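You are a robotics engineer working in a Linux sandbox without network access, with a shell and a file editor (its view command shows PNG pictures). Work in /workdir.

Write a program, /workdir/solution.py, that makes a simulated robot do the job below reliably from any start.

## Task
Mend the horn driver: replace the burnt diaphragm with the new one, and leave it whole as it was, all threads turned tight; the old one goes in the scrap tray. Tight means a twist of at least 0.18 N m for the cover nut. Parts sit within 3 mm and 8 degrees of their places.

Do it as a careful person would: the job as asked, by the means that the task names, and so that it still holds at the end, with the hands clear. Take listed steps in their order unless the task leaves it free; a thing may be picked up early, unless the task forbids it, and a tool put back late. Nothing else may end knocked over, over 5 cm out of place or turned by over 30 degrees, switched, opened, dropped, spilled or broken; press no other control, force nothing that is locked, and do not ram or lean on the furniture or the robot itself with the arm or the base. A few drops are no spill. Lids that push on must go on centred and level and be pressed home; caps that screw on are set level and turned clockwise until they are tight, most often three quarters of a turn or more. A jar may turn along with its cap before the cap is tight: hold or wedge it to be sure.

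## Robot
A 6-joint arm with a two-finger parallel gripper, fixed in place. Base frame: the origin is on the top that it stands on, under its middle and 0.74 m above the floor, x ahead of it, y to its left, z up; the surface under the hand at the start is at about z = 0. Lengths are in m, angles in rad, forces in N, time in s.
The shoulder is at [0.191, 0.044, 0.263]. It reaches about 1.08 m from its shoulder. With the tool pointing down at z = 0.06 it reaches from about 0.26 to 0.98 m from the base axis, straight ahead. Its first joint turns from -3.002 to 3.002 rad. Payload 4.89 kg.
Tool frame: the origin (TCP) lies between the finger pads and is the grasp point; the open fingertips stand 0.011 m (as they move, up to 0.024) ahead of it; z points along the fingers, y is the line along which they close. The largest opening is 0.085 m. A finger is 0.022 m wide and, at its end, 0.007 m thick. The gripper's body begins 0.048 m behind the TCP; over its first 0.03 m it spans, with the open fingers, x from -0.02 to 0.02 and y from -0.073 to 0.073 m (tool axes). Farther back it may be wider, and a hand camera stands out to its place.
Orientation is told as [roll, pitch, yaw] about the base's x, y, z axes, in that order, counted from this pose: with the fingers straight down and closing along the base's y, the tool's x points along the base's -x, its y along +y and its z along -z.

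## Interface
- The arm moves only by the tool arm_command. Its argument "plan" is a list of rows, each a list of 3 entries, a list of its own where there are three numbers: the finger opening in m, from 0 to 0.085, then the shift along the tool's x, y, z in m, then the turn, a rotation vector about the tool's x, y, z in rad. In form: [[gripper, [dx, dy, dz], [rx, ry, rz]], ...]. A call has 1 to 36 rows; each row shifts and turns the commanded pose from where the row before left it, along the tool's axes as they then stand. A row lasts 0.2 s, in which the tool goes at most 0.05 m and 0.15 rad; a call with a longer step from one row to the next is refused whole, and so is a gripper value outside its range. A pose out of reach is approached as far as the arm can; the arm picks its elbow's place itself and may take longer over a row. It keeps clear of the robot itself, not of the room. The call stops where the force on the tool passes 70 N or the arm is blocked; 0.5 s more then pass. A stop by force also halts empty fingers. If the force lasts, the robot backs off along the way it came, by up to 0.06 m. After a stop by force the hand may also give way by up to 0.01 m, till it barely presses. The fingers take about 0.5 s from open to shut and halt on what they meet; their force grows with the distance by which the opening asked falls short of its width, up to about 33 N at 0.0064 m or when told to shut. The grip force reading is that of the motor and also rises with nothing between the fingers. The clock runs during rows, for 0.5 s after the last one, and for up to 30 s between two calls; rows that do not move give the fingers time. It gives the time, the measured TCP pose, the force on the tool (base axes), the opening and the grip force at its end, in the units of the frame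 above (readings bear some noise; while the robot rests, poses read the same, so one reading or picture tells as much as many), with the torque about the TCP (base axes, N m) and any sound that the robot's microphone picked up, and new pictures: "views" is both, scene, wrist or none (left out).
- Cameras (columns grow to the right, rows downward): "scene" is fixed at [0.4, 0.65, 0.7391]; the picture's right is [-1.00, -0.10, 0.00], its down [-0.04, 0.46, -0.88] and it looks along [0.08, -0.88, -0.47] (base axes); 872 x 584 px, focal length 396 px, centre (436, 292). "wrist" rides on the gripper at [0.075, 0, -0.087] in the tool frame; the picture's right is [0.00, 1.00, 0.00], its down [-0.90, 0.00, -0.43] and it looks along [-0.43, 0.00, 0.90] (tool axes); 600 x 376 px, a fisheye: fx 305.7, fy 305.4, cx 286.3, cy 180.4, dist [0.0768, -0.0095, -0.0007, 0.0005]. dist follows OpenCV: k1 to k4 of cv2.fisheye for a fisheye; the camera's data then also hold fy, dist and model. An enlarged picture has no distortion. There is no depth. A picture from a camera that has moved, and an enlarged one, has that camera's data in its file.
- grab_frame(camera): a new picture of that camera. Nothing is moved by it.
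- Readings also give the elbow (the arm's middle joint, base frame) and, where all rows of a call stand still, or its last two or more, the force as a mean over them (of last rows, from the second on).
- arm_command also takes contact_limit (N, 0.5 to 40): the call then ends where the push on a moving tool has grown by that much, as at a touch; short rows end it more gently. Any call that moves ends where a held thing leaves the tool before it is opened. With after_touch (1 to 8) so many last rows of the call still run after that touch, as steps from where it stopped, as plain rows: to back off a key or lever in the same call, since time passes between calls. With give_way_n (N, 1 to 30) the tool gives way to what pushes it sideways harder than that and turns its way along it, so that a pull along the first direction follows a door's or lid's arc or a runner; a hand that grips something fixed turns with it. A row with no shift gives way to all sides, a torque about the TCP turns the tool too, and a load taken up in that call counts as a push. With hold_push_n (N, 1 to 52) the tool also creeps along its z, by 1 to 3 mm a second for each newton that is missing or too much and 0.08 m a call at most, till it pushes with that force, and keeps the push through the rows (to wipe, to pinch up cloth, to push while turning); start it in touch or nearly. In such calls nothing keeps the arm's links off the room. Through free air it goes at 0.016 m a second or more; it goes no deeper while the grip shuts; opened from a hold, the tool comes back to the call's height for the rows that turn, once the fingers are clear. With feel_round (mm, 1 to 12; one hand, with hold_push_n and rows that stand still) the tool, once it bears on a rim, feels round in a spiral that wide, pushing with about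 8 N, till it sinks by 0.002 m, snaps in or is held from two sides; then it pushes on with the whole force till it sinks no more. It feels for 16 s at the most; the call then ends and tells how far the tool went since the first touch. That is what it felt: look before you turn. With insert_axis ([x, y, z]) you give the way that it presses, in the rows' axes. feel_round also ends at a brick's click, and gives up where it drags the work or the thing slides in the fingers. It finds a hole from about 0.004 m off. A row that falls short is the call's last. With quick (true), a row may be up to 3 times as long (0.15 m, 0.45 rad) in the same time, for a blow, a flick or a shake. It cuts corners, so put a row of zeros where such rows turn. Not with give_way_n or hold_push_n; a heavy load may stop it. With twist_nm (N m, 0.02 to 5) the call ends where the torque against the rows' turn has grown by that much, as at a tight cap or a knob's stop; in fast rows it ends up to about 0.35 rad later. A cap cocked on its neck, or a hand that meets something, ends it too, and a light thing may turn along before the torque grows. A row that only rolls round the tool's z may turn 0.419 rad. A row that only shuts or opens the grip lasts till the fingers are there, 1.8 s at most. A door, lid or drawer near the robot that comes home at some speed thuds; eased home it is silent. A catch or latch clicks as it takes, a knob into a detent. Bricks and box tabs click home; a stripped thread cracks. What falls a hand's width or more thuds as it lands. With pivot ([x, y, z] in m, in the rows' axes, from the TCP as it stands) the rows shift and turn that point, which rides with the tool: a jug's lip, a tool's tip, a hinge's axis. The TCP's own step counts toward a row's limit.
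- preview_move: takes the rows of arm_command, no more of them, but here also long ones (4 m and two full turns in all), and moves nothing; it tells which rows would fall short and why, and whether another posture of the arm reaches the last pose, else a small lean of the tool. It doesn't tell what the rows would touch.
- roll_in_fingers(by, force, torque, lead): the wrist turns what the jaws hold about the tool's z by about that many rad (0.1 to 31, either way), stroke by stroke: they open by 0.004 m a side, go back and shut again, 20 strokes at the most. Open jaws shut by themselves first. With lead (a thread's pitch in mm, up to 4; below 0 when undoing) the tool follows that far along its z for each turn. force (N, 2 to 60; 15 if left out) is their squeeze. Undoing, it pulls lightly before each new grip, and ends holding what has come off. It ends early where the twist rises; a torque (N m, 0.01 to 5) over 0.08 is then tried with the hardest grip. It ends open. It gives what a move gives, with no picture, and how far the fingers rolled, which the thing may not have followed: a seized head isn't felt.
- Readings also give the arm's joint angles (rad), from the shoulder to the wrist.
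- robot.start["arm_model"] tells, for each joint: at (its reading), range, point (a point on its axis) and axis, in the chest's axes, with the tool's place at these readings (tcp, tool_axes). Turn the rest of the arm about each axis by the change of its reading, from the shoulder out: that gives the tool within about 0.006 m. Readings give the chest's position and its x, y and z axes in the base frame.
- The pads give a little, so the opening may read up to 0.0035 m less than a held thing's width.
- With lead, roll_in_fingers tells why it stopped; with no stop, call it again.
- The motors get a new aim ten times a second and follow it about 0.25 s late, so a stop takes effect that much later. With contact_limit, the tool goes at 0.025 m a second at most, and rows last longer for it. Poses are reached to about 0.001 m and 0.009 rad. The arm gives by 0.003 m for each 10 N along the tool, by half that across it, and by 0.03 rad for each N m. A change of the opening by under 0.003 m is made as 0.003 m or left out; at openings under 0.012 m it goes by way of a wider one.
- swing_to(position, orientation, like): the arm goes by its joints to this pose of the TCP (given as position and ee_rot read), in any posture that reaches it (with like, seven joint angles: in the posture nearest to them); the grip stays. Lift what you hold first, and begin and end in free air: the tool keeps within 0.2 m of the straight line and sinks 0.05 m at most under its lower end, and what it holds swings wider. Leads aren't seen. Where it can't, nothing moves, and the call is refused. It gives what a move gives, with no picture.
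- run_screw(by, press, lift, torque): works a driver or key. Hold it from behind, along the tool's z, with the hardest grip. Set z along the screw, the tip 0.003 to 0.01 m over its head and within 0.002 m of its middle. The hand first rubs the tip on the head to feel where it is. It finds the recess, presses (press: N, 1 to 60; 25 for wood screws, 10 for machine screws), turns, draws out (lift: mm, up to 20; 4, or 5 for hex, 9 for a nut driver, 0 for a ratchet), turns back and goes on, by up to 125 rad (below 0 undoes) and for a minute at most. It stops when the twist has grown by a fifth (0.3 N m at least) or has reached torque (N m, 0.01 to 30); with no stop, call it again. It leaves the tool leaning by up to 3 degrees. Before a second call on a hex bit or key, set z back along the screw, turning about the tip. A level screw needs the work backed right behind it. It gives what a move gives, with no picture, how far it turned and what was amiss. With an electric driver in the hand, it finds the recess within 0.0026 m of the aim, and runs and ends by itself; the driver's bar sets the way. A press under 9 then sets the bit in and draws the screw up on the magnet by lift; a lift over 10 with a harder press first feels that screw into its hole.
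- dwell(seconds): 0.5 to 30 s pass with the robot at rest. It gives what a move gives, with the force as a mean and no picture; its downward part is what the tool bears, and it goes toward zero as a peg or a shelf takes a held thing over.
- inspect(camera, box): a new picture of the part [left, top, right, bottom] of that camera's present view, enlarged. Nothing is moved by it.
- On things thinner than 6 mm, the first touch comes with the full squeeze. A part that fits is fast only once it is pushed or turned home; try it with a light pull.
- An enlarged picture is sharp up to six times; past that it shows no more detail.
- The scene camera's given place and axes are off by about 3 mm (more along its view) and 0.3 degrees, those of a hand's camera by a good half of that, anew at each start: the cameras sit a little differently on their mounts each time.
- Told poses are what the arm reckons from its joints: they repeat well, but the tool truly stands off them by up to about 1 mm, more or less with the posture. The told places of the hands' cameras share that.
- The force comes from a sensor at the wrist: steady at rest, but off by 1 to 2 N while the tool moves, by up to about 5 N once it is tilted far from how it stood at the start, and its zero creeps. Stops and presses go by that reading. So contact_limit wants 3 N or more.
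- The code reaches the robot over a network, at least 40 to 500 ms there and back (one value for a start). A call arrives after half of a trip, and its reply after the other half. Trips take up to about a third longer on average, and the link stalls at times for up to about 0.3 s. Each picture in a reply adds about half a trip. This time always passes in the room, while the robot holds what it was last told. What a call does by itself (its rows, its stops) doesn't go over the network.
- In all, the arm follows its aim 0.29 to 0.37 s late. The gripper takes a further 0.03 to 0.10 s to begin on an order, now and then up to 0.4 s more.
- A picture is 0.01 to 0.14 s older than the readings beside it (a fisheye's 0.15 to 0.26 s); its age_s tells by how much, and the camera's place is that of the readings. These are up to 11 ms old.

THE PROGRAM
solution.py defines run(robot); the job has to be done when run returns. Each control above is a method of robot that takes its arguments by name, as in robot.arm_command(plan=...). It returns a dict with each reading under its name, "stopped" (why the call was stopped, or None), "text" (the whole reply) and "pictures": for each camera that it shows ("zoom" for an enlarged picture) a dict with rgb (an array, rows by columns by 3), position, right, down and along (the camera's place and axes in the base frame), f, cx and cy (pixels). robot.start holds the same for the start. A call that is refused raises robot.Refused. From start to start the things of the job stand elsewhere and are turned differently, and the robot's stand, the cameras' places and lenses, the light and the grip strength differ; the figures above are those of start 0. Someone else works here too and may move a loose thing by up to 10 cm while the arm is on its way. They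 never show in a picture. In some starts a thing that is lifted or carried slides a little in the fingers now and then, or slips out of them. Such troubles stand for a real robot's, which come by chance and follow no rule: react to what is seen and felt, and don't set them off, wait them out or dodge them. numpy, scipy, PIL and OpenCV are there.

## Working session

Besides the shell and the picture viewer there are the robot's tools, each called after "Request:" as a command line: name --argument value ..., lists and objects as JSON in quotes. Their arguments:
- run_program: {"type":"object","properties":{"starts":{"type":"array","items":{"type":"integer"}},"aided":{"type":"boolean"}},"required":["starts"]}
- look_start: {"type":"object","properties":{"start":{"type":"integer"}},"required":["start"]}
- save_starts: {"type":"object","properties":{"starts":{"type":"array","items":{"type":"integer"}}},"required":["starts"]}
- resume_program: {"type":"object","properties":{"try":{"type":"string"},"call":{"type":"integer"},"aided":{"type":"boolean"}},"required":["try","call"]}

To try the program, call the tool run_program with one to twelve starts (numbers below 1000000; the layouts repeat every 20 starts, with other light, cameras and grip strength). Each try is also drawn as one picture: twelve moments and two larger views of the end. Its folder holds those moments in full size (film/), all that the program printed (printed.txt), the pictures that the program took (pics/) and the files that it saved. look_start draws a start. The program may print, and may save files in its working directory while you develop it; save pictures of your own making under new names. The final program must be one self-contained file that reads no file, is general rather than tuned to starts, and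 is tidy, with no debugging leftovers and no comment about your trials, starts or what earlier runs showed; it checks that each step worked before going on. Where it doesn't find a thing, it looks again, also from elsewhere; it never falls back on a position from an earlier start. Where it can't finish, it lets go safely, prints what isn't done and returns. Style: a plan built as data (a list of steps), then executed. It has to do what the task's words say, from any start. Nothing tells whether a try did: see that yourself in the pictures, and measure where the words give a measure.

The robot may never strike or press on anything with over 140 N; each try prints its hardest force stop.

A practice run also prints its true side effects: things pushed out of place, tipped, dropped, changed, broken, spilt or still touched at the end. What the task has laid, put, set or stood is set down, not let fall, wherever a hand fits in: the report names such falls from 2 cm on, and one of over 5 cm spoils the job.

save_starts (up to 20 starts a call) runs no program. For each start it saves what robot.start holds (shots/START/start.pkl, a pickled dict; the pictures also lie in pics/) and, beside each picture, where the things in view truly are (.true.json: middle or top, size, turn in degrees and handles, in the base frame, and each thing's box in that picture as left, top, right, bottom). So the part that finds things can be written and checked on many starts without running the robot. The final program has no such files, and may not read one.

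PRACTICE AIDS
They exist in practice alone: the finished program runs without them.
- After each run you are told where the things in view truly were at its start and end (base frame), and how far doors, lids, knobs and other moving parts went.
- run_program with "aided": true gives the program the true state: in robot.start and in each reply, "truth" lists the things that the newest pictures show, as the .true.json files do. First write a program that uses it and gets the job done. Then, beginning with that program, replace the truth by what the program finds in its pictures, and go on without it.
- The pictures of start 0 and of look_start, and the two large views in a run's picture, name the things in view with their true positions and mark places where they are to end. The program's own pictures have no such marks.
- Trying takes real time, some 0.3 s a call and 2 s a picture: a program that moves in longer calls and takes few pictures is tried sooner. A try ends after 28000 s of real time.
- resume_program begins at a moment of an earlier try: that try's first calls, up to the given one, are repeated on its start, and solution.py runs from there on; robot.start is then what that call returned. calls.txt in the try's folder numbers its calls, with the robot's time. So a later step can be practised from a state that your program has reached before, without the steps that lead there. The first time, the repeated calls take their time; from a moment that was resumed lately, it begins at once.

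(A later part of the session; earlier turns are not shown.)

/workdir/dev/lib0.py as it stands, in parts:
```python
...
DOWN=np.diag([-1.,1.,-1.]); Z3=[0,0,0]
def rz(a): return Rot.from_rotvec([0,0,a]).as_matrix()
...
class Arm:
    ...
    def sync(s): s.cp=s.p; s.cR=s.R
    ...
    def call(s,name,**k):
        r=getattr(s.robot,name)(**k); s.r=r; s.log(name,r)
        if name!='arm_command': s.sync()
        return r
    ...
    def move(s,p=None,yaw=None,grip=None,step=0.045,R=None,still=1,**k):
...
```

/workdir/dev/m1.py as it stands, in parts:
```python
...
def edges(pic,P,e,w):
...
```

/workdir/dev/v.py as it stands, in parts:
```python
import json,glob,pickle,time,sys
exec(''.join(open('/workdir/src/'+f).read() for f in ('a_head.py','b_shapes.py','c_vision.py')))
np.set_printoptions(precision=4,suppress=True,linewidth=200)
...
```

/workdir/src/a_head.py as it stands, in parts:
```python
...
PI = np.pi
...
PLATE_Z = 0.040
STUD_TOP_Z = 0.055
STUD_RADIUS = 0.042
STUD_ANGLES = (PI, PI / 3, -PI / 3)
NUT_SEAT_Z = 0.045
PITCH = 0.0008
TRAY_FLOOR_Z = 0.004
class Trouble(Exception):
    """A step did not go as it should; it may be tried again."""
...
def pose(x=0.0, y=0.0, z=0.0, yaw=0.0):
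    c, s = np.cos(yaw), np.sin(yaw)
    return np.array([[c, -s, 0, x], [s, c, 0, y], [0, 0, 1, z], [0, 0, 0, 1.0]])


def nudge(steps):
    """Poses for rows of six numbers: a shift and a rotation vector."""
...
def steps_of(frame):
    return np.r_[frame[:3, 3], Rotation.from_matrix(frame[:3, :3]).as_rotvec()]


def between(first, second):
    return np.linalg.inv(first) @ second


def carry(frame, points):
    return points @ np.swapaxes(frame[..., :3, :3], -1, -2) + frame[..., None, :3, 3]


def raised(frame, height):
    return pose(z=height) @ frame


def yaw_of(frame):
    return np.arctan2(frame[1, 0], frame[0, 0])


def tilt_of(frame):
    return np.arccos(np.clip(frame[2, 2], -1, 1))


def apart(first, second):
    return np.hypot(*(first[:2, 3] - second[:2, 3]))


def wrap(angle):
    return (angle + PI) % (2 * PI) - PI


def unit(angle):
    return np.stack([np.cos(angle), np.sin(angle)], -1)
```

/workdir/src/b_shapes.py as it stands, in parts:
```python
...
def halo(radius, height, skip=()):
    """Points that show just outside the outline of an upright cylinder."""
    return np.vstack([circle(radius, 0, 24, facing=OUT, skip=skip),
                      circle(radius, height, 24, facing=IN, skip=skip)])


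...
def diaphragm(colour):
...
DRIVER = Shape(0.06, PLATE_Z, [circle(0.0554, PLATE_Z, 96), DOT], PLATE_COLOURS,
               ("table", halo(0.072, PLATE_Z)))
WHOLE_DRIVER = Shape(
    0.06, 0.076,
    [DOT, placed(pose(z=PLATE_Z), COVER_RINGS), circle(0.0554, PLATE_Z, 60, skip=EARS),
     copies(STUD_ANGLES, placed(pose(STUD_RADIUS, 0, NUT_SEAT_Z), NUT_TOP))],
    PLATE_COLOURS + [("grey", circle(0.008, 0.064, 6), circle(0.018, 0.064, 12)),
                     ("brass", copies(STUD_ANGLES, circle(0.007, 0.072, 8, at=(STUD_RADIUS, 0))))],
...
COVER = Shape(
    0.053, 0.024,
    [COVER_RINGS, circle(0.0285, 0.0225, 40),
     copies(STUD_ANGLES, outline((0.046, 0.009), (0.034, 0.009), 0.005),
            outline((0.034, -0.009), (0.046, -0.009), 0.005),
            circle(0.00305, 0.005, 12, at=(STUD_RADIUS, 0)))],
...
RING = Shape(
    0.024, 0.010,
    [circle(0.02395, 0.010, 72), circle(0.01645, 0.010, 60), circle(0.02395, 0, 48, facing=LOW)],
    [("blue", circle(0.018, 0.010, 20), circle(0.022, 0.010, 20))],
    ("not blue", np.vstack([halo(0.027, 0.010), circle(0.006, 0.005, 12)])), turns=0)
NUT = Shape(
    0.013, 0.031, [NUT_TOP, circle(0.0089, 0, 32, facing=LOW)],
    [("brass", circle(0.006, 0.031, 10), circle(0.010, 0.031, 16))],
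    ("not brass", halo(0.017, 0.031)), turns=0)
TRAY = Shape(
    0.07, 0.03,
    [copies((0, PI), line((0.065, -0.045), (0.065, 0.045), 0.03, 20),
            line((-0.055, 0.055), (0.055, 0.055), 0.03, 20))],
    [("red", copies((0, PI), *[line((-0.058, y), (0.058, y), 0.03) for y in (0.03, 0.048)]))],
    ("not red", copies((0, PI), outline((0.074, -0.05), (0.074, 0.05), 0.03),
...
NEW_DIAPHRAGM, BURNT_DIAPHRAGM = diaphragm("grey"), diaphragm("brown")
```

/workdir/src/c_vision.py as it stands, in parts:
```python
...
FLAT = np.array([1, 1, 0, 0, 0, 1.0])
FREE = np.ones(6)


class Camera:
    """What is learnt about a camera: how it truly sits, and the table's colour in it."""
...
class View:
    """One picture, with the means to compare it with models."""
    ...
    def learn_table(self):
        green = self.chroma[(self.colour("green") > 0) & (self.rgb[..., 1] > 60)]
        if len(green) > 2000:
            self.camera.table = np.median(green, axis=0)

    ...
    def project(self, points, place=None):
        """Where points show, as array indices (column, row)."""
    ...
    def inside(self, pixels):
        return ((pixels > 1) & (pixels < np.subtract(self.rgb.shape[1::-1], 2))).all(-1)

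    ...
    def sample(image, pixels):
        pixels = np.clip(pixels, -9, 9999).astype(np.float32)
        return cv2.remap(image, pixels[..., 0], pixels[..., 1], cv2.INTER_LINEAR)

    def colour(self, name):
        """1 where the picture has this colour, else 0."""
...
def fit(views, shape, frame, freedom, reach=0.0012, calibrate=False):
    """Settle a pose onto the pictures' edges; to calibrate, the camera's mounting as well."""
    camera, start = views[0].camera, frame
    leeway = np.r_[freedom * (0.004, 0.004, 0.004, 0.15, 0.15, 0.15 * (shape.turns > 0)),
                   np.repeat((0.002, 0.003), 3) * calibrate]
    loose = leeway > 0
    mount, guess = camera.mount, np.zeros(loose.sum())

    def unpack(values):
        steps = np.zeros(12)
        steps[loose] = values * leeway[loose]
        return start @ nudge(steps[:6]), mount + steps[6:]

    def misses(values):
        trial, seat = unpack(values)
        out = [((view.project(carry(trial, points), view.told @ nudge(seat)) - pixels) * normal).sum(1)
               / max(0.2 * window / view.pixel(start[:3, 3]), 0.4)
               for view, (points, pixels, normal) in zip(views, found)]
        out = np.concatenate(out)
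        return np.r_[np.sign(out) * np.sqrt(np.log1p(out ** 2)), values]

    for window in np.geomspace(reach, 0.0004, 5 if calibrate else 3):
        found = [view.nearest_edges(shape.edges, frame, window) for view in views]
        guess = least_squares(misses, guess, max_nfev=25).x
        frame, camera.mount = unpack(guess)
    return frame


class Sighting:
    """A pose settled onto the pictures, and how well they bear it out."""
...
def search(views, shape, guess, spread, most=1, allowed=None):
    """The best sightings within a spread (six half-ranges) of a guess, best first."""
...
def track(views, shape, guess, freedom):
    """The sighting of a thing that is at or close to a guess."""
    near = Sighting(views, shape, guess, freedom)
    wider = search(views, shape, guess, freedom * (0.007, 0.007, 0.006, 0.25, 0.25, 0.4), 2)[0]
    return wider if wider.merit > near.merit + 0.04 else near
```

View /workdir/runs/010_start3/film.png

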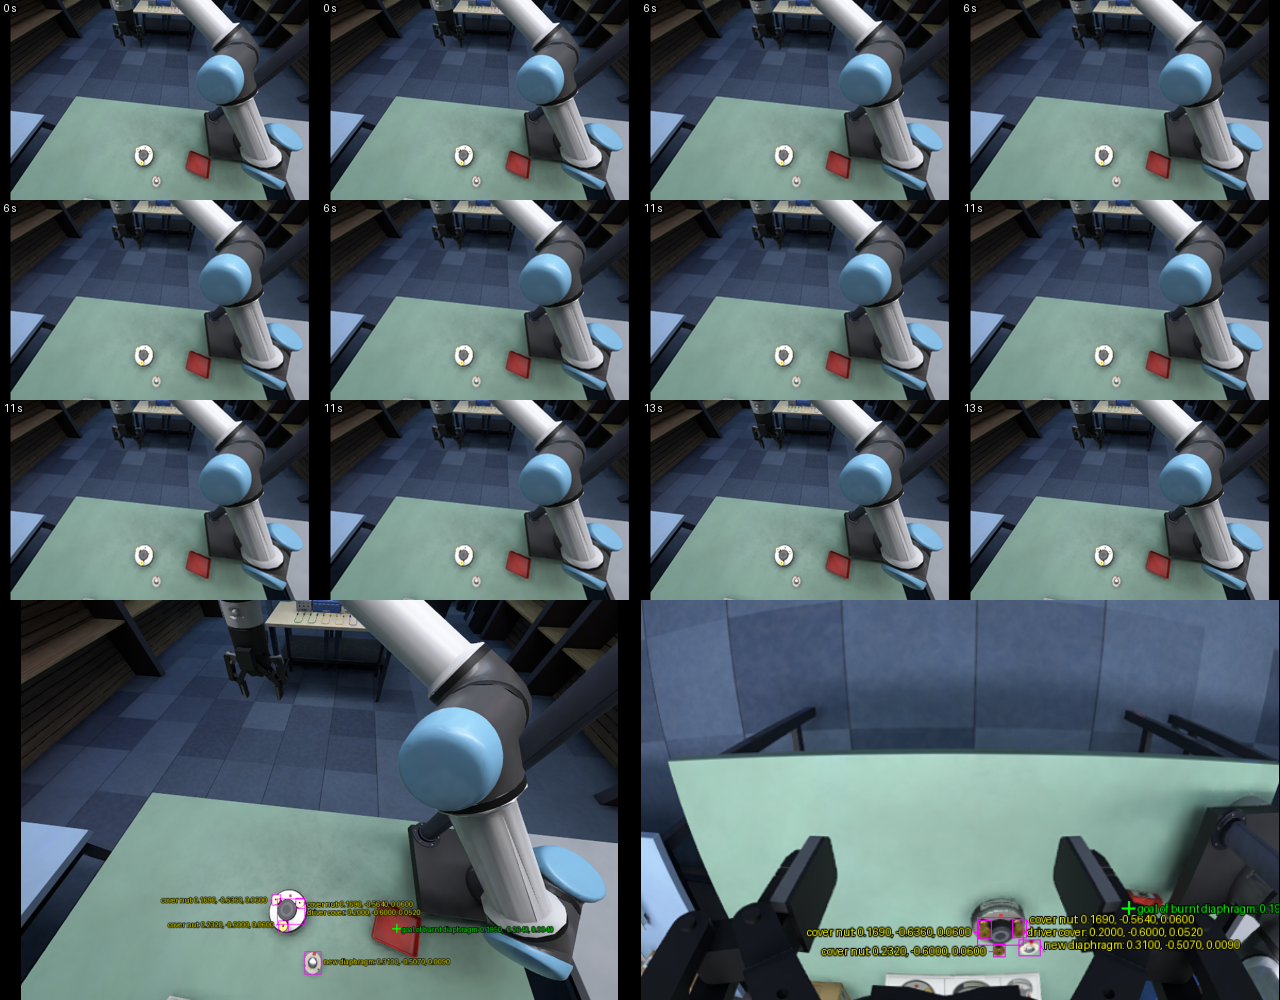

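```bash
cd /workdir/dev; cat > e8.py <<'E'
def run(robot):
    a=Arm(robot); a.log=lambda *x,**k:None
    def pv(p,yaw=0,n=1):
        a.sync(); R=rz(yaw)@DOWN; r=robot.preview_move(plan=[[0.05,[float(x) for x in a.cR.T@(np.array(p)-a.cp)/n],[0,0,0]]]*n); return r['text']
    for d in ([.04,0,0],[-.04,0,0],[0,.04,0],[0,-.04,0],[0,0,.04],[0,0,-.04]): print(d,pv(a.p+d)[:110])
    try:
        r=a.call('swing_to',position=[0.2,-0.55,0.36],orientation=[0,0,0]); print(r['time_s'],r['position'],r['joint angles'],r['stopped'])
    except Exception as e: print('refused',e); return
    a.move([0.2,-0.55,0.14]); print(a.p)
    for y in np.arange(-0.3,-0.91,-0.1): print('%.1f'%y,''.join('.' if 'every' in (t:=pv([x,y,0.03],n=10)) else 'B' if 'body' in t else 'X' for x in np.arange(-0.2,0.31,0.05)))
E
cat lib0.py e8.py > ../solution.py
```

```text
(no output)
```

Request:
run_program --starts '[3,17,19]' --aided true

```text
start 3: the program ran to its end; ended at 12 s after 85 calls; force stops 0; side effects: none; picture: runs/011_start3/film.png
truly, at the start (base frame, m): new diaphragm middle [0.31, -0.507, 0.009], turned -95.0 degrees; driver cover middle [0.2, -0.6, 0.052], turned -90.0 degrees; cover nut middle [0.232, -0.6, 0.06], turned -90.0 degrees; cover nut middle [0.169, -0.564, 0.06], turned -90.0 degrees; cover nut middle [0.169, -0.636, 0.06], turned -90.0 degrees; scrap top [0.195, -0.264, 0.004], turned -105.0 degrees
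truly, at the end (base frame, m): new diaphragm middle [0.31, -0.507, 0.009], turned -95.0 degrees; driver cover middle [0.2, -0.6, 0.052], turned -90.0 degrees; cover nut middle [0.232, -0.6, 0.06], turned -90.0 degrees; cover nut middle [0.169, -0.564, 0.06], turned -90.0 degrees; cover nut middle [0.169, -0.636, 0.06], turned -90.0 degrees; scrap top [0.195, -0.264, 0.004], turned -105.0 degrees; driver magnet middle [0.19, -0.6, 0.028], turned -90.0 degrees; scrap tray middle [0.195, -0.264, 0.015], turned -105.0 degrees; driver leaflet middle [0.525, -0.669, 0.133], turned -91.0 degrees
[0.04, 0, 0] would fall short: row 1 (row 1: the arm would meet the robot's body; short by 0.032 m and 0.0 rad; no clear po
[-0.04, 0, 0] would fall short: row 1 (row 1: joint 3 at its end (1 is at the shoulder); short by 0.011 m and 0.0 rad; no cl
[0, 0.04, 0] would fall short: row 1 (row 1: the arm would meet the robot's body; short by 0.037 m and 0.0 rad; no clear po
[0, -0.04, 0] would fall short: row 1 (row 1: joint 3 at its end (1 is at the shoulder); short by 0.026 m and 0.0 rad; no cl
[0, 0, 0.04] would fall short: row 1 (row 1: joint 3 at its end (1 is at the shoulder); short by 0.018 m and 0.0 rad; no cl
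[0, 0, -0.04] would fall short: row 1 (row 1: the arm would meet the robot's body; short by 0.034 m and 0.0 rad; no clear po
3.1 [0.2004, -0.5499, 0.3596] [-1.56, 0.161, 0.0, 1.618, 1.778, 1.571, -1.559] None
[ 0.1999 -0.5501  0.1402]
-0.3 BBBBBBB....
-0.4 BBBBBB.....
-0.5 BBBBB......
-0.6 BBB........
-0.7 ...........
-0.8 ...........
-0.9 X.........X

start 17: the program ran to its end; ended at 13 s after 85 calls; force stops 0; side effects: none; picture: runs/011_start17/film.png
truly, at the start (base frame, m): new diaphragm middle [0.309, -0.699, 0.009], turned 1.0 degrees; driver cover middle [0.25, -0.55, 0.052], turned -90.0 degrees; cover nut middle [0.282, -0.55, 0.06], turned -90.0 degrees; cover nut middle [0.219, -0.514, 0.06], turned -90.0 degrees; cover nut middle [0.219, -0.586, 0.06], turned -90.0 degrees; scrap top [0.284, -0.207, 0.004], turned -114.0 degrees
truly, at the end (base frame, m): new diaphragm middle [0.309, -0.699, 0.009], turned 1.0 degrees; driver cover middle [0.25, -0.55, 0.052], turned -90.0 degrees; cover nut middle [0.282, -0.55, 0.06], turned -90.0 degrees; cover nut middle [0.219, -0.514, 0.06], turned -90.0 degrees; cover nut middle [0.219, -0.586, 0.06], turned -90.0 degrees; scrap top [0.284, -0.207, 0.004], turned -114.0 degrees; driver magnet middle [0.24, -0.55, 0.028], turned -90.0 degrees; driver leaflet middle [0.54, -0.653, 0.133], turned -85.0 degrees; scrap tray middle [0.284, -0.207, 0.015], turned -114.0 degrees
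[0.04, 0, 0] every row is in reach
[-0.04, 0, 0] every row is in reach
[0, 0.04, 0] every row is in reach
[0, -0.04, 0] every row is in reach
[0, 0, 0.04] every row is in reach
[0, 0, -0.04] every row is in reach
3.1 [0.1992, -0.5508, 0.3598] [-1.562, 0.162, 0.0, 1.616, 1.778, 1.571, -1.562] None
[ 0.2011 -0.549   0.14  ]
-0.3 BBBBBBB....
-0.4 BBBBBB.....
-0.5 BBBBB......
-0.6 BBB........
-0.7 ...........
-0.8 ...........
-0.9 X.........X

start 19: the program ran to its end; ended at 13 s after 85 calls; force stops 0; side effects: none; picture: runs/011_start19/film.png
truly, at the start (base frame, m): new diaphragm middle [0.129, -0.314, 0.009], turned -108.0 degrees; driver cover middle [0.25, -0.45, 0.052], turned -90.0 degrees; cover nut middle [0.282, -0.45, 0.06], turned -90.0 degrees; cover nut middle [0.219, -0.414, 0.06], turned -90.0 degrees; cover nut middle [0.219, -0.486, 0.06], turned -90.0 degrees; scrap top [0.263, -0.225, 0.004], turned -118.0 degrees
truly, at the end (base frame, m): new diaphragm middle [0.129, -0.314, 0.009], turned -108.0 degrees; driver cover middle [0.25, -0.45, 0.052], turned -90.0 degrees; cover nut middle [0.282, -0.45, 0.06], turned -90.0 degrees; cover nut middle [0.219, -0.414, 0.06], turned -90.0 degrees; cover nut middle [0.219, -0.486, 0.06], turned -90.0 degrees; scrap top [0.263, -0.225, 0.004], turned -118.0 degrees; driver magnet middle [0.24, -0.45, 0.028], turned -90.0 degrees; driver leaflet middle [0.497, -0.485, 0.133], turned -99.0 degrees; scrap tray middle [0.263, -0.225, 0.015], turned -118.0 degrees
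[0.04, 0, 0] every row is in reach
[-0.04, 0, 0] every row is in reach
[0, 0.04, 0] would fall short: row 1 (row 1: the arm would meet the robot's body; short by 0.02 m and 0.0 rad; no clear pos
[0, -0.04, 0] every row is in reach
[0, 0, 0.04] every row is in reach
[0, 0, -0.04] every row is in reach
2.5 [0.2002, -0.5497, 0.3602] [-1.559, 0.159, 0.0, 1.62, 1.78, 1.573, -1.559] None
[ 0.2004 -0.5499  0.1397]
-0.3 BBBBBBB....
-0.4 BBBBBB.....
-0.5 BBBBB......
-0.6 BBB........
-0.7 ...........
-0.8 ...........
-0.9 X.........X
```

```bash
cd /workdir/src && cat > d_arm.py <<'E'
# ---------------------------------------------------------------- the arm

WIDE_OPEN = 0.085
FINGER_REACH = 0.024
WRIST_LIMIT = 2.98
HIGH_Z = 0.36
TOOL_SIGNS = (1, -1, -1)


class Slipped(Trouble):
    """The held part has left the fingers."""


class Arm:
    """Moves the hand (z up, x toward its camera). Rows are gathered, then sent together."""

    def __init__(self, robot):
        self.robot, self.rows, self.load = robot, [], None
        self.note(robot.start)
        self.aim, self.opening = self.hand, min(self.gap, WIDE_OPEN)
        self.axis = np.add(robot.start["chest position"], robot.start["arm_model"]["point"][0])[:2]

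    def note(self, reading):
        self.reading, self.gap = reading, reading["finger_gap"]
        self.hand = pose(*reading["position"])
        self.hand[:3, :3] = Rotation.from_euler("xyz", reading["ee_rot"]).as_matrix()
        self.hand = self.hand @ pose(yaw=PI)

    def call(self, control, **arguments):
        try:
            return getattr(self.robot, control)(**arguments)
        except self.robot.Refused as refusal:
            raise Trouble(f"{control} was refused: {refusal}") from refusal

    @property
    def roll(self):
        return self.reading["joint angles"][6]

    def polar(self, frame):
        x, y = frame[:2, 3] - self.axis
        return np.array([np.hypot(x, y), np.arctan2(y, x)])

    def roll_at(self, goal):
        """The wrist's roll at a goal, and the turn of the hand that leads there."""
        (near, bearing), (far, goal_bearing) = self.polar(self.hand), self.polar(goal)
        first = self.reading["joint angles"][0]
        swing = goal_bearing - np.arcsin(np.clip(near * np.sin(bearing - first) / far, -1, 1)) - first
        level = self.roll + swing + wrap(yaw_of(self.hand) - yaw_of(self.aim))
        roll = wrap(level - (yaw_of(goal) - yaw_of(self.aim)))
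        return roll, level - roll

    def row(self, step):
        step = np.r_[np.round(step[:3], 4), np.round(step[3:], 3)]
        self.aim = self.aim @ nudge(step)
        self.rows.append([self.opening, *(step.reshape(2, 3) * TOOL_SIGNS).tolist()])
        return self

    def wait(self, count=1):
        for _ in range(count):
            self.row(np.zeros(6))
        return self

    def fingers(self, opening):
        self.opening = round(float(opening), 4)
        return self.wait()

    def glide(self, goal, pace=0.04):
        start, way = self.aim, steps_of(between(self.aim, goal))
        shift, turn = np.linalg.norm(way.reshape(2, 3), axis=1)
        count = int(np.ceil(max(shift / pace, turn / 0.14))) if shift > 1e-4 or turn > 1e-3 else 0
        for k in range(1, count + 1):
            self.row(steps_of(between(self.aim, start @ nudge(way * k / count))))
        return self

    def spin(self, angle, rise=0.0):
        """Roll anticlockwise about the fingers' axis, rising along it meanwhile."""
        count = int(np.ceil(abs(angle) / 0.415))
        for lift in np.diff(np.round(np.linspace(0, rise, count + 1), 4)):
            self.row(np.array([0, 0, lift, 0, 0, angle / count]))
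        return self

    def send(self, **options):
        """Run the gathered rows. True if they ended at a touch or twist that was asked for."""
        rows, self.rows = self.rows, []
        for first in range(0, len(rows), 36):
            try:
                self.note(self.call("arm_command", plan=rows[first:first + 36], views="none", **options))
            except Trouble:
                self.aim = self.hand
                raise
            stop = self.reading["stopped"] or ""
            lost = self.load is not None and ("left the tool" in stop or self.gap < self.load - 0.003)
            short = "out of reach" in self.reading["text"]
            if stop or lost or short:
                if "row's line" not in stop:
                    self.note(self.call("dwell", seconds=0.5))
                self.aim = self.hand
                if lost:
                    raise Slipped("the part left the fingers")
                if short or not options:
                    raise Trouble(stop or "a pose is out of reach")
                return True
        self.aim = self.aim @ nudge(0.3 * steps_of(between(self.aim, self.hand)))
        return False

    def settle(self, goal):
        """Correct the hand's pose by its readings."""
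        for _ in range(3):
            miss = np.abs(steps_of(between(self.hand, goal)))
            if np.all(miss < (0.0003, 0.0003, 0.0008, 0.007, 0.007, 0.008)):
                return
            self.aim = self.hand
            self.glide(goal, 0.01).wait().send()

    def route(self, goal, floor):
        """Poses that lead up, round the base and down; floor(places) is the least height there."""
        start, turn = self.aim, self.roll_at(goal)[1]
        if apart(start, goal) < 0.004 and abs(turn) < 0.3:
            return [goal]
        share = np.linspace(0, 1, int(max(apart(start, goal) / 0.028, abs(turn) / 0.13)) + 2)
        radius, bearing = (self.polar(start) + np.outer(share, self.polar(goal) - self.polar(start))).T
        places = self.axis + radius[:, None] * unit(bearing)
        spans = np.linalg.norm(places[:, None] - places, axis=2)
        level = start[2, 3] if start[2, 3] > 0.2 else min(start[2, 3], goal[2, 3])
        heights = np.maximum((floor(places) - spans).max(1), level)
        return [pose(*place, z, yaw_of(start) + turn * t)
                for place, z, t in zip(places, heights, share)] + [goal]

    def travel(self, goal, floor, pace=0.045):
        *way, goal = self.route(goal, floor)
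        for index, frame in enumerate(way):
            self.glide(frame, pace).wait(index in (0, len(way) - 1) and abs(frame[2, 3] - goal[2, 3]) > 0.005)
        self.glide(goal, pace).wait(2).send()

    def reaches(self, goal, floor, then=()):
        """Whether the way to a goal, and on to further poses, is within the arm's reach."""
        way = self.route(goal, floor)
        way = [self.aim] + way[:-2:3] + way[-2:] + list(then)
        plan = [[self.opening, *(steps_of(between(*pair)).reshape(2, 3) * TOOL_SIGNS).tolist()]
                for pair in zip(way, way[1:])]
        return "every row is in reach" in self.call("preview_move", plan=plan)["text"]

    def fly(self, place, heading):
        """Go to a place high above everything on the table."""
        goal = pose(*place, HIGH_Z, heading)
        if self.aim[2, 3] < HIGH_Z - 0.03:
            self.glide(pose(*self.aim[:2, 3], HIGH_Z, yaw_of(self.aim)), 0.045).send()
        if self.reaches(goal, lambda places: HIGH_Z):
            return self.travel(goal, lambda places: HIGH_Z)
        self.note(self.call("swing_to", position=goal[:3, 3].tolist(),
                            orientation=[0, 0, float(wrap(heading + PI))],
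                            like=self.reading["joint angles"]))
        self.aim = self.hand
        self.wait(2).send()


class Eye:
    """The camera on the hand."""

    def __init__(self, arm):
        self.arm, self.camera = arm, Camera()
        self.first = View(arm.robot.start["pictures"]["wrist"], self.camera)
        self.seat = between(arm.hand, self.first.told)

    def wide(self):
        return View(self.arm.call("grab_frame", camera="wrist")["pictures"]["wrist"], self.camera)

    def zoom(self, frame, shape, margin=0.008):
        """An enlarged picture of a thing at this pose, or None if that is out of view."""
        rim = carry(frame, halo(shape.radius + margin, shape.height)[:, :3])
        pixels = self.first.project(rim, self.arm.hand @ self.seat)
        middle = (pixels.min(0) + pixels.max(0)) / 2
        if not self.first.inside(middle):
            return None
        half = max(np.ptp(pixels, axis=0).max() / 2, 40)
        size = self.first.rgb.shape[1::-1]
        box = np.r_[np.maximum(middle - half, 0), np.minimum(middle + half, size)].astype(int)
        return View(self.arm.call("inspect", camera="wrist", box=box.tolist())["pictures"]["zoom"],
                    self.camera)


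class TableMap:
    """Where the table round a place has been seen to be bare."""

    CELL = 0.01

    def __init__(self, middle):
        line = np.arange(-45, 46) * self.CELL
        self.places = np.stack(np.meshgrid(line, line, indexing="ij"), -1) + middle
        self.bare = np.zeros(self.places.shape[:2], np.uint8)

    def add(self, view):
        pixels = view.project(np.dstack([self.places, np.zeros(self.bare.shape)]))
        self.bare |= view.sample(cv2.medianBlur(view.colour("table"), 5), pixels) > 0.5
        _, labels, stats, _ = cv2.connectedComponentsWithStats(1 - self.bare, connectivity=4)
        small = stats[labels, cv2.CC_STAT_AREA] * self.CELL ** 2 < 0.03
        self.room, self.open = (
            cv2.distanceTransform(np.pad(mask, 1), cv2.DIST_L2, 5)[1:-1, 1:-1] * self.CELL
            for mask in (self.bare, self.bare | small))

    def open_at(self, place):
        """How far a place is from big things and from the table's edge."""
        cell = np.round((place - self.places[0, 0]) / self.CELL).astype(int)
        return self.open[tuple(np.clip(cell, 0, len(self.open) - 1))]


E
cat > e_job.py <<'E'
# ---------------------------------------------------------------- the job

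LOOK_Z = 0.135
LOW_THINGS_Z = 0.033
THREAD_Z = 0.0503
STROKE = 2 * WRIST_LIMIT
TIGHT_NM = 0.28
WORLD = pose()


class Thing:
    """Something on the table, and where it was last seen."""

    def __init__(self, name, shape):
        self.name, self.shape, self.frame = name, shape, None


class Part(Thing):
    """A part of the driver.

    seat is its pose on the driver, lead the height from which it is lowered onto that, grip_z
    the height of the grasp point over its foot, and squeeze the opening asked for to hold it.
    """

    def __init__(self, name, shape, seat, lead, width, grip_z, squeeze=0.0, beneath=None):
        super().__init__(name, shape)
        self.seat, self.lead, self.width, self.grip_z = seat, lead, width, grip_z
        self.squeeze, self.beneath = squeeze, beneath
        self.opening = width + 0.010
        self.threaded = shape is NUT
        self.tried = self.tight = False


def make_parts():
    on_plate = pose(z=PLATE_Z)
    parts = [Part(f"nut {number}", NUT, pose(*STUD_RADIUS * unit(angle), NUT_SEAT_Z),
                  0.014, 0.026, 0.0455) for number, angle in enumerate(STUD_ANGLES, 1)]
    parts += [Part("cover", COVER, on_plate, 0.024, 0.057, 0.0295, beneath="clamp ring"),
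              Part("clamp ring", RING, pose(z=0.05), 0.011, 0.048, 0.023, beneath="new diaphragm"),
              Part("burnt diaphragm", BURNT_DIAPHRAGM, on_plate, 0.017, 0.048, 0.023, 0.043),
              Part("new diaphragm", NEW_DIAPHRAGM, on_plate, 0.017, 0.048, 0.023, 0.043)]
    return {part.name: part for part in parts}


def levelled(frame, z):
    return pose(*frame[:2, 3], z, yaw_of(frame))


class Job:
    def __init__(self, robot):
        self.arm = Arm(robot)
        self.eye = Eye(self.arm)
        self.driver, self.tray = Thing("driver", DRIVER), Thing("scrap tray", TRAY)
        self.parts = make_parts()
        self.map = self.held = self.in_hand = None

    # ------------------------------------------------------------ where things are

    def others(self, thing):
        return [part for part in self.parts.values()
                if part.frame is not None and part not in (thing, self.held)]

    def on_driver(self, frame):
        return apart(frame, self.driver.frame) < 0.07 and frame[2, 3] > 0.025

    def in_tray(self, frame):
        return np.all(np.abs(between(self.tray.frame, frame)[:3, 3]) < (0.045, 0.035, 0.008))

    def on_stud(self, part):
        x, y, z = between(self.driver.frame, part.frame)[:3, 3]
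        off = np.linalg.norm(STUD_RADIUS * unit(np.array(STUD_ANGLES)) - (x, y), axis=1).min()
        return part.threaded and off < 0.003 and 0.04 < z < STUD_TOP_Z and tilt_of(part.frame) < 0.2

    def seated(self, part):
        miss, turns = between(self.driver.frame @ part.seat, part.frame), part.shape.turns
        return (np.hypot(*miss[:2, 3]) < 0.002 and abs(miss[2, 3]) < 0.0012 and tilt_of(miss) < 0.04
                and abs(wrap(yaw_of(miss) * turns)) <= 0.09 * turns)

    def parked(self, part):
        return (abs(part.frame[2, 3]) < 0.002 and tilt_of(part.frame) < 0.05
                and apart(part.frame, self.driver.frame) > 0.075 + part.shape.radius)

    def moved(self, thing, frame):
        """Note a thing's new pose; what lies on the driver has gone along with it."""
        if thing is self.driver:
            for part in self.others(thing):
                if self.on_driver(part.frame):
                    part.frame = frame @ between(thing.frame, part.frame)
        thing.frame = frame

    def floor(self, places):
        """How high the hand has to be over these places to pass with what it holds."""
        top = max([STUD_TOP_Z] + [part.frame[2, 3] + part.shape.height for part in self.others(None)])
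        hang = max(FINGER_REACH, -self.in_hand[2, 3]) if self.held else FINGER_REACH + 0.01
        near = np.linalg.norm(places - self.driver.frame[:2, 3], axis=1) < 0.125
        return np.where(near, top, LOW_THINGS_Z) + hang + 0.008

    def travel(self, goal):
        self.arm.travel(goal, self.floor, 0.03 if self.held else 0.045)

    # ------------------------------------------------------------ looking

    def scan(self, view, thing, shape, near, reach):
        """A thing's sighting in a wide picture, made sure of by an enlarged one, or None."""
        twins = [part.frame[:2, 3] for part in self.others(thing) if part.shape is thing.shape]

        def allowed(places):
            return np.linalg.norm(places[:, None] - (twins + [(9, 9)]), axis=2).min(1) > 0.02

        for lead in search([view], shape, levelled(near, 0), (reach, reach, 0, 0, 0, PI), 5, allowed)[:3]:
            close = lead.merit > 0.55 and self.eye.zoom(lead.frame, shape, 0.02)
            if close:
                seen = search([close], shape, lead.frame, (0.008, 0.008, 0, 0, 0, PI))[0]
                if seen.sure:
                    return seen
        return None

    def hunt(self, thing, shape, leads):
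        """Look for a thing from above: at each lead, and then from all round the first."""
        heading = yaw_of(leads[0])
        stands = [(lead, yaw_of(lead) + turn) for lead in leads for turn in (0, PI)]
        stands += [(pose(*leads[0][:2, 3] + reach * unit(angle), yaw=heading), angle + PI)
                   for reach in (0.15, 0.4) for angle in np.arange(6) * PI / 3]
        self.arm.fingers(WIDE_OPEN)
        for stand, heading in stands:
            try:
                self.arm.fly(stand[:2, 3], heading)
            except Trouble:
                continue
            seen = self.scan(self.eye.wide(), thing, shape, stand, 0.35)
            if seen:
                return seen.frame
        raise Trouble(f"the {thing.name} was not found")

    def follow(self, thing, least=0.45):
        """Measure the driver or the tray again from where the hand is."""
        view = self.eye.zoom(thing.frame, thing.shape)
        seen = view and track([view], thing.shape, thing.frame, FLAT)
        if not seen or seen.edges < least:
            return False
        self.moved(thing, seen.frame)
        return True

    def see_driver(self):
        for _ in range(3):
            self.travel(raised(self.driver.frame, LOOK_Z))
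            if self.follow(self.driver):
                return
            self.moved(self.driver, self.hunt(self.driver, DRIVER, [self.driver.frame]))
        raise Trouble("the driver is not seen well enough")

    def measure(self, part):
        """Measure a part that is about where it was last seen; True if it is there."""
        view = self.eye.zoom(part.frame, part.shape)
        seen = view and track([view], part.shape, part.frame, FREE)
        if not seen or not seen.sure:
            return False
        part.frame = seen.frame
        if self.on_stud(part):
            studs = [self.driver.frame @ nut.seat for nut in self.parts.values() if nut.threaded]
            stud = min(studs, key=lambda stud: apart(stud, seen.frame))
            part.frame = fit([view], part.shape, levelled(stud, seen.frame[2, 3]), 1 - FLAT - TILT)
        elif tilt_of(seen.frame) < 0.045:
            levels = [part.seat[2, 3], PLATE_Z] if self.on_driver(seen.frame) else [
                TRAY_FLOOR_Z if self.in_tray(seen.frame) else 0.0]
            for level in levels:
                if abs(level - seen.frame[2, 3]) < (0.0012 if level > 0.01 else 0.0025):
                    part.frame = fit([view], part.shape, levelled(seen.frame, level), FLAT)
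        return True

    def locate(self, part):
        """Look at a part from close by; where it isn't, search for it."""
        for _ in range(4):
            self.arm.fingers(max(part.opening, 0.05))
            if self.on_driver(part.frame):
                self.see_driver()
            else:
                self.travel(self.grasp(part) @ pose(z=0.06))
            if self.measure(part):
                return
            part.frame = self.hunt(part, part.shape, [levelled(part.frame, 0)])
        raise Trouble(f"the {part.name} is not seen well enough")

    # ------------------------------------------------------------ handling

    def crowding(self, part, hand):
        """How much the hand, in this pose, would press on the things round a part."""
        side = part.opening / 2
        probes = carry(hand, np.array([(x, y * way, z) for way in (1, -1) for x, y, z in (
            (0.01, side + 0.006, -0.02), (-0.01, side + 0.006, -0.02), (0, side + 0.008, -0.02),
            (0, side + 0.03, 0.025), (0, 0.073, 0.048), (0.1, 0.02, 0.06))]))
        posts = [(*other.frame[:2, 3], other.shape.radius, other.frame[2, 3] + other.shape.height)
                 for other in self.others(part) if apart(other.frame, part.frame) > 0.01
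                 and not (self.on_driver(other.frame) and self.on_stud(part))]
        posts += [(*self.driver.frame[:2, 3], DRIVER.radius, PLATE_Z - 0.002)]
        posts += [(*(self.driver.frame @ nut.seat)[:2, 3], 0.0025, STUD_TOP_Z)
                  for nut in self.parts.values() if nut.threaded]
        posts += [(x, y, 0.004, z) for x, y, z in carry(self.tray.frame, TRAY.edges[:, :3])]
        posts = np.array(posts)
        overlap = posts[:, 2] + 0.003 - np.linalg.norm(probes[:, None, :2] - posts[:, :2], axis=2)
        depth = np.minimum(overlap, posts[:, 3] - probes[:, 2:])
        return np.maximum(depth, 0).max(1).sum() + np.maximum(-probes[:, 2], 0).sum()

    def grasp(self, part):
        """The hand's pose for taking a part: in reach, clear of its neighbours, upright if it can be."""
        choices = []
        for turn in np.arange(12) * PI / 6:
            for lean in (0, 0.15, -0.15, 0.3, -0.3):
                hand = part.frame @ pose(z=part.grip_z + 0.011 * abs(lean), yaw=turn)
                hand = hand @ nudge((0, 0, 0, 0, lean, 0))
                rolls = [self.arm.roll_at(frame)[0] for frame in (hand, self.driver.frame @ pose(yaw=turn))]
                cost = (300 * self.crowding(part, hand) + 12 * abs(lean) + 10 * abs(hand[2, 1])
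                        + 0.3 * (turn > 0) + 0.3 * abs(np.sin(turn)) + 9 * (np.abs(rolls).max() > 2.8)
                        + 20 * max(0.08 - self.map.open_at((hand @ pose(0.1))[:2, 3]), 0))
                choices.append((cost, hand))
        for _, hand in sorted(choices, key=lambda choice: choice[0]):
            if self.arm.reaches(hand @ pose(z=0.06), self.floor, [hand]):
                return hand
        raise Trouble(f"the {part.name} is out of reach")

    def pick(self, part):
        """Take a part that has just been located, off its thread if it is on one."""
        arm, hand = self.arm, self.grasp(part)
        above = hand @ pose(z=part.shape.height + FINGER_REACH - part.grip_z + 0.008)
        arm.fingers(part.opening)
        self.travel(above)
        arm.settle(above)
        if arm.glide(hand, 0.004).send(contact_limit=6) and between(hand, arm.hand)[2, 3] > 0.003:
            raise Trouble(f"the fingers met something on the way to the {part.name}")
        arm.fingers(part.squeeze).wait(2).send()
        if abs(arm.gap - part.width) > 0.003:
            raise Trouble(f"the {part.name} is not between the fingers")
        self.in_hand = between(arm.hand, part.frame)
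        if self.on_stud(part):
            self.unscrew(part)
        self.held, arm.load = part, part.width
        rise = 0.024 if self.on_driver(part.frame) else 0.01
        arm.glide(arm.aim @ pose(z=rise) if tilt_of(part.frame) > 0.1 else raised(arm.aim, rise), 0.006)

    def line_up(self, target, exact):
        """Bring the held part to a pose, allowing for how it sits in the fingers."""
        arm, part = self.arm, self.held
        for _ in range(4):
            guess = arm.hand @ self.in_hand
            view = self.eye.zoom(guess, part.shape)
            seen = track([view], part.shape, guess, FREE)
            if not seen.sure:
                seen = search([view], part.shape, guess, (0.012, 0.012, 0.012, 0.6, 0.6, 0.8), 4)[0]
            if not seen.sure:
                if exact:
                    raise Trouble(f"the {part.name} is not seen well in the fingers")
                return
            self.in_hand = between(arm.hand, seen.frame)
            if exact and tilt_of(self.in_hand) > 0.12:
                raise Trouble(f"the {part.name} sits askew in the fingers")
            miss = np.abs(steps_of(between(target, seen.frame)))
            if np.all(miss < np.array([0.0004, 0.0004, 0.002, 0.015, 0.015, 0.012]) * (1 if exact else 6)):
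                return
            arm.settle(target @ np.linalg.inv(self.in_hand))

    def lower(self, base, place, lead, exact=False):
        """Carry the held part to a place on a base (None: the table) and lower it till it touches.

        Returns how far above that place it came to rest.
        """
        arm = self.arm
        self.travel(raised((base.frame if base else WORLD) @ place, lead) @ np.linalg.inv(self.in_hand))
        if base and not self.follow(base, 0.28):
            raise Trouble(f"the {base.name} is not where it was")
        target = (base.frame if base else WORLD) @ place
        self.line_up(raised(target, lead), exact)
        height = (arm.hand @ self.in_hand)[2, 3] - target[2, 3]
        arm.glide(raised(arm.aim, -height - 0.003), 0.002).send(contact_limit=4)
        return (arm.hand @ self.in_hand)[2, 3] - target[2, 3]

    def release(self):
        arm, part = self.arm, self.held
        part.frame = arm.hand @ self.in_hand
        self.held = arm.load = None
        arm.fingers(part.opening).wait()
        arm.glide(arm.aim @ pose(z=0.03), 0.015).send()

    def free_spot(self, part):
        """A bare place for a part: near the driver, far from big things, well within reach."""
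        places = self.map.places.reshape(-1, 2)
        good = self.map.room.ravel() > part.shape.radius + 0.035
        for other in self.others(part) + [self.driver, self.tray]:
            gap = 0.06 if other in (self.driver, self.tray) else 0.045
            good &= (np.linalg.norm(places - other.frame[:2, 3], axis=1)
                     > other.shape.radius + part.shape.radius + gap)
        cost = sum(np.linalg.norm(places - frame[:2, 3], axis=1) * weight
                   for frame, weight in ((self.driver.frame, 1), (self.arm.hand, 0.5)))
        cost -= 1.5 * np.minimum(self.map.open.ravel(), 0.18)
        while good.any():
            place = places[good][cost[good].argmin()]
            spot = pose(*place, 0, yaw_of(self.driver.frame @ np.linalg.inv(self.in_hand)) + yaw_of(self.in_hand))
            spot = pose(*place, 0, yaw_of(self.driver.frame))
            hand = spot @ np.linalg.inv(self.in_hand)
            margin = [pose(*0.04 * unit(angle)) @ hand for angle in np.arange(4) * PI / 2]
            if self.arm.reaches(raised(hand, 0.06), self.floor, margin):
                return spot
            good &= np.linalg.norm(places - place, axis=1) > 0.025
        raise Trouble(f"there is no room for the {part.name}")

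    def park(self):
        self.arm.send()
        if self.lower(None, self.free_spot(self.held), 0.012) > 0.006:
            raise Trouble(f"something is in the way of the {self.held.name}")
        self.release()

    # ------------------------------------------------------------ threads

    def regrip(self, nut, roll):
        """Let go of a nut on its stud, roll the wrist to this reading, and grip again."""
        arm = self.arm
        arm.fingers(nut.opening).spin(arm.roll - roll).wait().fingers(0)

    def unscrew(self, nut):
        arm = self.arm
        needed = (THREAD_Z - nut.frame[2, 3]) / PITCH * 2 * PI
        for stroke in range(1, 13):
            if needed > 0 or stroke > 1:
                self.regrip(nut, WRIST_LIMIT)
                arm.spin(STROKE, STROKE / (2 * PI) * PITCH).wait().send()
            if abs(arm.gap - nut.width) > 0.003:
                raise Trouble(f"the {nut.name} is not between the fingers")
            if stroke * STROKE > needed - 1:
                arm.wait(3).send()
                rest = arm.reading["mean force"][2]
                arm.glide(raised(arm.aim, 0.002)).wait(3).send()
                if arm.reading["mean force"][2] > rest - 3:
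                    nut.tight, self.in_hand = False, pose(z=-nut.grip_z)
                    return
                arm.glide(raised(arm.aim, -0.002)).wait().send()
        raise Trouble(f"the {nut.name} does not come off")

    def screw_down(self, nut):
        """Start the held nut on its thread, run it down and tighten it."""
        arm, stud = self.arm, self.driver.frame @ nut.seat
        start, axis = arm.aim, levelled(arm.hand @ self.in_hand, 0)
        turned = min(WRIST_LIMIT - arm.roll, 2.5)
        for angle in np.linspace(0, turned, 19)[1:]:
            arm.glide(axis @ pose(z=-angle / (2 * PI) * PITCH, yaw=-angle) @ between(axis, start))
        arm.send()
        self.held = arm.load = None
        nut.frame = levelled(stud, THREAD_Z)
        upright = pose(*stud[:2, 3], THREAD_Z + nut.grip_z, yaw_of(arm.aim))
        arm.fingers(nut.opening).glide(upright, 0.005).send()
        arm.settle(upright)
        for _ in range(9):
            self.regrip(nut, -WRIST_LIMIT)
            arm.send()
            if abs(arm.gap - nut.width) > 0.003:
                raise Trouble(f"the {nut.name} is not between the fingers")
            if arm.spin(-STROKE, -STROKE / (2 * PI) * PITCH).wait().send(twist_nm=0.15):
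                break
            if arm.hand[2, 3] < NUT_SEAT_Z + nut.grip_z - 0.0005:
                break
        arm.fingers(nut.opening).wait().send()
        arm.note(arm.call("roll_in_fingers", by=9, torque=TIGHT_NM, lead=PITCH * 1000))
        arm.aim, arm.opening = arm.hand, max(arm.gap, nut.opening)
        nut.frame, nut.tight = stud, "torque asked" in arm.reading["text"]
        arm.wait().glide(raised(arm.aim, 0.03), 0.015).send()

    # ------------------------------------------------------------ the steps of the plan

    def find_driver(self):
        start = self.arm.robot.start["pictures"]
        views = (View(start["scene"], Camera()), self.eye.first)
        leads = [lead for view in views for lead in search(
            [view], WHOLE_DRIVER, WORLD, (1, 1, 0, 0, 0, PI), 4,
            lambda places: np.abs(np.hypot(*places.T) - 0.6) < 0.35)]
        leads = [lead.frame for lead in sorted(leads, key=lambda lead: -lead.merit)[:3]]
        self.driver.frame = self.hunt(self.driver, WHOLE_DRIVER, leads + [self.arm.hand])

    def survey(self):
        """Map the table round the driver, and find the tray and the new diaphragm."""
        driver, new = self.driver.frame, self.parts["new diaphragm"]
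        self.map = TableMap(driver[:2, 3])
        for turn in (0, PI):
            self.arm.fly(driver[:2, 3], yaw_of(driver) + turn)
            view = self.eye.wide()
            view.learn_table()
            self.map.add(view)
            for thing in (self.tray, new):
                seen = thing.frame is None and self.scan(view, thing, thing.shape, driver, 0.45)
                if seen:
                    thing.frame = seen.frame
        for thing in (self.tray, new):
            if thing.frame is None:
                thing.frame = self.hunt(thing, thing.shape, [driver])

    def calibrate(self):
        """Learn how the camera sits on the hand from three looks at the driver."""
        arm, driver, views = self.arm, self.driver, []
        way = -np.sign(arm.roll_at(driver.frame)[0] or 1)
        for turn, z, side in ((PI, 0.17, 0.015), (PI / 2, 0.115, -0.015), (0, LOOK_Z, 0)):
            arm.travel(driver.frame @ pose(0, side, z, -way * turn), lambda places: z)
            views.append(self.eye.zoom(driver.frame, WHOLE_DRIVER, 0.012))
        self.eye.camera.mount = np.zeros(6)
        frame = search(views[-1:], WHOLE_DRIVER, driver.frame, (0.015, 0.015, 0, 0, 0, PI))[0].frame
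        for reach in (0.004, 0.0008):
            frame = fit(views, WHOLE_DRIVER, frame, FLAT, reach, calibrate=True)
        if min(Sighting([view], WHOLE_DRIVER, frame, 0 * FLAT).edges for view in views) < 0.55:
            self.eye.camera.mount = np.zeros(6)
            driver.frame = self.hunt(driver, WHOLE_DRIVER, [driver.frame])
            raise Trouble("the looks at the driver do not agree")
        driver.frame = frame
        for part in self.parts.values():
            if part.name != "new diaphragm":
                part.frame = frame @ part.seat

    def set_aside(self, name):
        part = self.parts[name]
        for _ in range(4):
            self.locate(part)
            if self.parked(part):
                return
            self.pick(part)
            self.park()
        raise Trouble(f"the {name} does not lie flat on the table")

    def scrap(self, name):
        part = self.parts[name]
        if part.tried:
            self.tray.frame = self.hunt(self.tray, TRAY, [self.tray.frame])
        part.tried = True
        self.locate(part)
        if not self.in_tray(part.frame):
            self.pick(part)
            self.arm.send()
            self.lower(self.tray, self.tray_spot(), 0.036)
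            self.release()
            self.locate(part)
        if not self.in_tray(part.frame):
            raise Trouble(f"the {name} is not in the tray")

    def tray_spot(self):
        """A place in the tray, counted from the tray, that the held part can be brought to."""
        inward = -self.tray.frame[:2, 3] / np.hypot(*self.tray.frame[:2, 3])
        for shift in (0, 0.012, -0.012):
            for turn in (0, PI / 2, -PI / 2, PI):
                spot = pose(*self.tray.frame[:2, 3] + shift * inward, TRAY_FLOOR_Z,
                            yaw_of(self.driver.frame) + turn)
                hand = spot @ np.linalg.inv(self.in_hand)
                if self.arm.reaches(raised(hand, 0.06), self.floor, [hand]):
                    return between(self.tray.frame, spot)
        raise Trouble("the tray is out of reach")

    def mount(self, name):
        """Put a part in its place on the driver; a nut is screwed down and tightened."""
        part = self.parts[name]
        if not part.tried or not self.done(part):
            if part.tried:
                self.set_aside(name)
                self.see_driver()
                if part.beneath:
                    self.mount(part.beneath)
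            part.tried = True
            self.locate(part)
            self.pick(part)
            place = levelled(part.seat, THREAD_Z) if part.threaded else part.seat
            if self.lower(self.driver, place, part.seat[2, 3] + part.lead - place[2, 3], True) > 0.002:
                self.feel_home(place)
            if part.threaded:
                self.screw_down(part)
            else:
                self.release()
            if not self.done(part):
                raise Trouble(f"the {name} does not sit as it should")

    def feel_home(self, place):
        """Feel for the studs with a part that has come down on them."""
        arm, part = self.arm, self.held
        if part.squeeze == 0:
            arm.wait(10).send(hold_push_n=8, feel_round=3)
            arm.aim = arm.hand
        if (arm.hand @ self.in_hand)[2, 3] - place[2, 3] > 0.002:
            raise Trouble(f"the {part.name} does not go down to its place")

    def done(self, part):
        self.locate(part)
        return self.seated(part) and part.tight == part.threaded

    def check(self):
        """Look the finished work over once more."""
        self.scrap("burnt diaphragm")
        self.see_driver()
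        for part in self.parts.values():
            if (part.threaded or part.shape is COVER) and not (self.measure(part) and self.seated(part)):
                self.mount(part.name)

    def withdraw(self):
        self.arm.fingers(WIDE_OPEN)
        self.arm.glide(levelled(self.arm.aim, max(self.arm.aim[2, 3], 0.25))).send()

    def let_go(self, trouble):
        """After trouble: put down what is held, open the fingers and lift the hand clear."""
        arm, part = self.arm, self.held
        if part and not isinstance(trouble, Slipped):
            try:
                arm.glide(raised(arm.aim, 0.025), 0.01)
                return self.park()
            except Slipped:
                pass
            except Trouble:
                arm.load = None
                arm.glide(raised(arm.aim, -(arm.hand @ self.in_hand)[2, 3]), 0.003).send(contact_limit=4)
                return self.release()
        if part:
            over = apart(arm.hand, self.driver.frame) < DRIVER.radius
            part.frame = levelled(arm.hand @ self.in_hand, part.seat[2, 3] if over else 0)
            self.held = arm.load = None
            arm.glide(raised(arm.aim, 0.03), 0.015)
        else:
            arm.fingers(min(max(arm.opening, arm.gap + 0.008), WIDE_OPEN)).wait()
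        arm.glide(levelled(arm.aim, max(arm.aim[2, 3], LOOK_Z)), 0.02).send()


NUTS = ("nut 1", "nut 2", "nut 3")
PLAN = [
    ("find the driver", Job.find_driver),
    ("find the tray, the new diaphragm and room on the table", Job.survey),
    ("measure the driver", Job.calibrate),
    *[(f"unscrew {nut}", Job.set_aside, nut) for nut in NUTS],
    ("lift off the cover", Job.set_aside, "cover"),
    ("lift off the clamp ring", Job.set_aside, "clamp ring"),
    ("put the burnt diaphragm in the scrap tray", Job.scrap, "burnt diaphragm"),
    ("fit the new diaphragm", Job.mount, "new diaphragm"),
    ("put the clamp ring back", Job.mount, "clamp ring"),
    ("put the cover back", Job.mount, "cover"),
    *[(f"screw {nut} on tight", Job.mount, nut) for nut in NUTS],
    ("look the work over", Job.check),
    ("take the hand away", Job.withdraw),
]
ATTEMPTS = 6


def attempt(job, title, action, *arguments):
    """Do one step, trying again after trouble; True if it got done."""
    for _ in range(ATTEMPTS):
        try:
            action(job, *arguments)
            return True
        except Trouble as trouble:
            print(f"{title}: {trouble}")
            try:
                job.let_go(trouble)
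            except Trouble as more:
                print(f"letting go: {more}")
    return False


def run(robot):
    job = Job(robot)
    for index, step in enumerate(PLAN):
        if not attempt(job, *step):
            print("Not done: " + "; ".join(title for title, *_ in PLAN[index:-1]) + ".")
            attempt(job, *PLAN[-1])
            return
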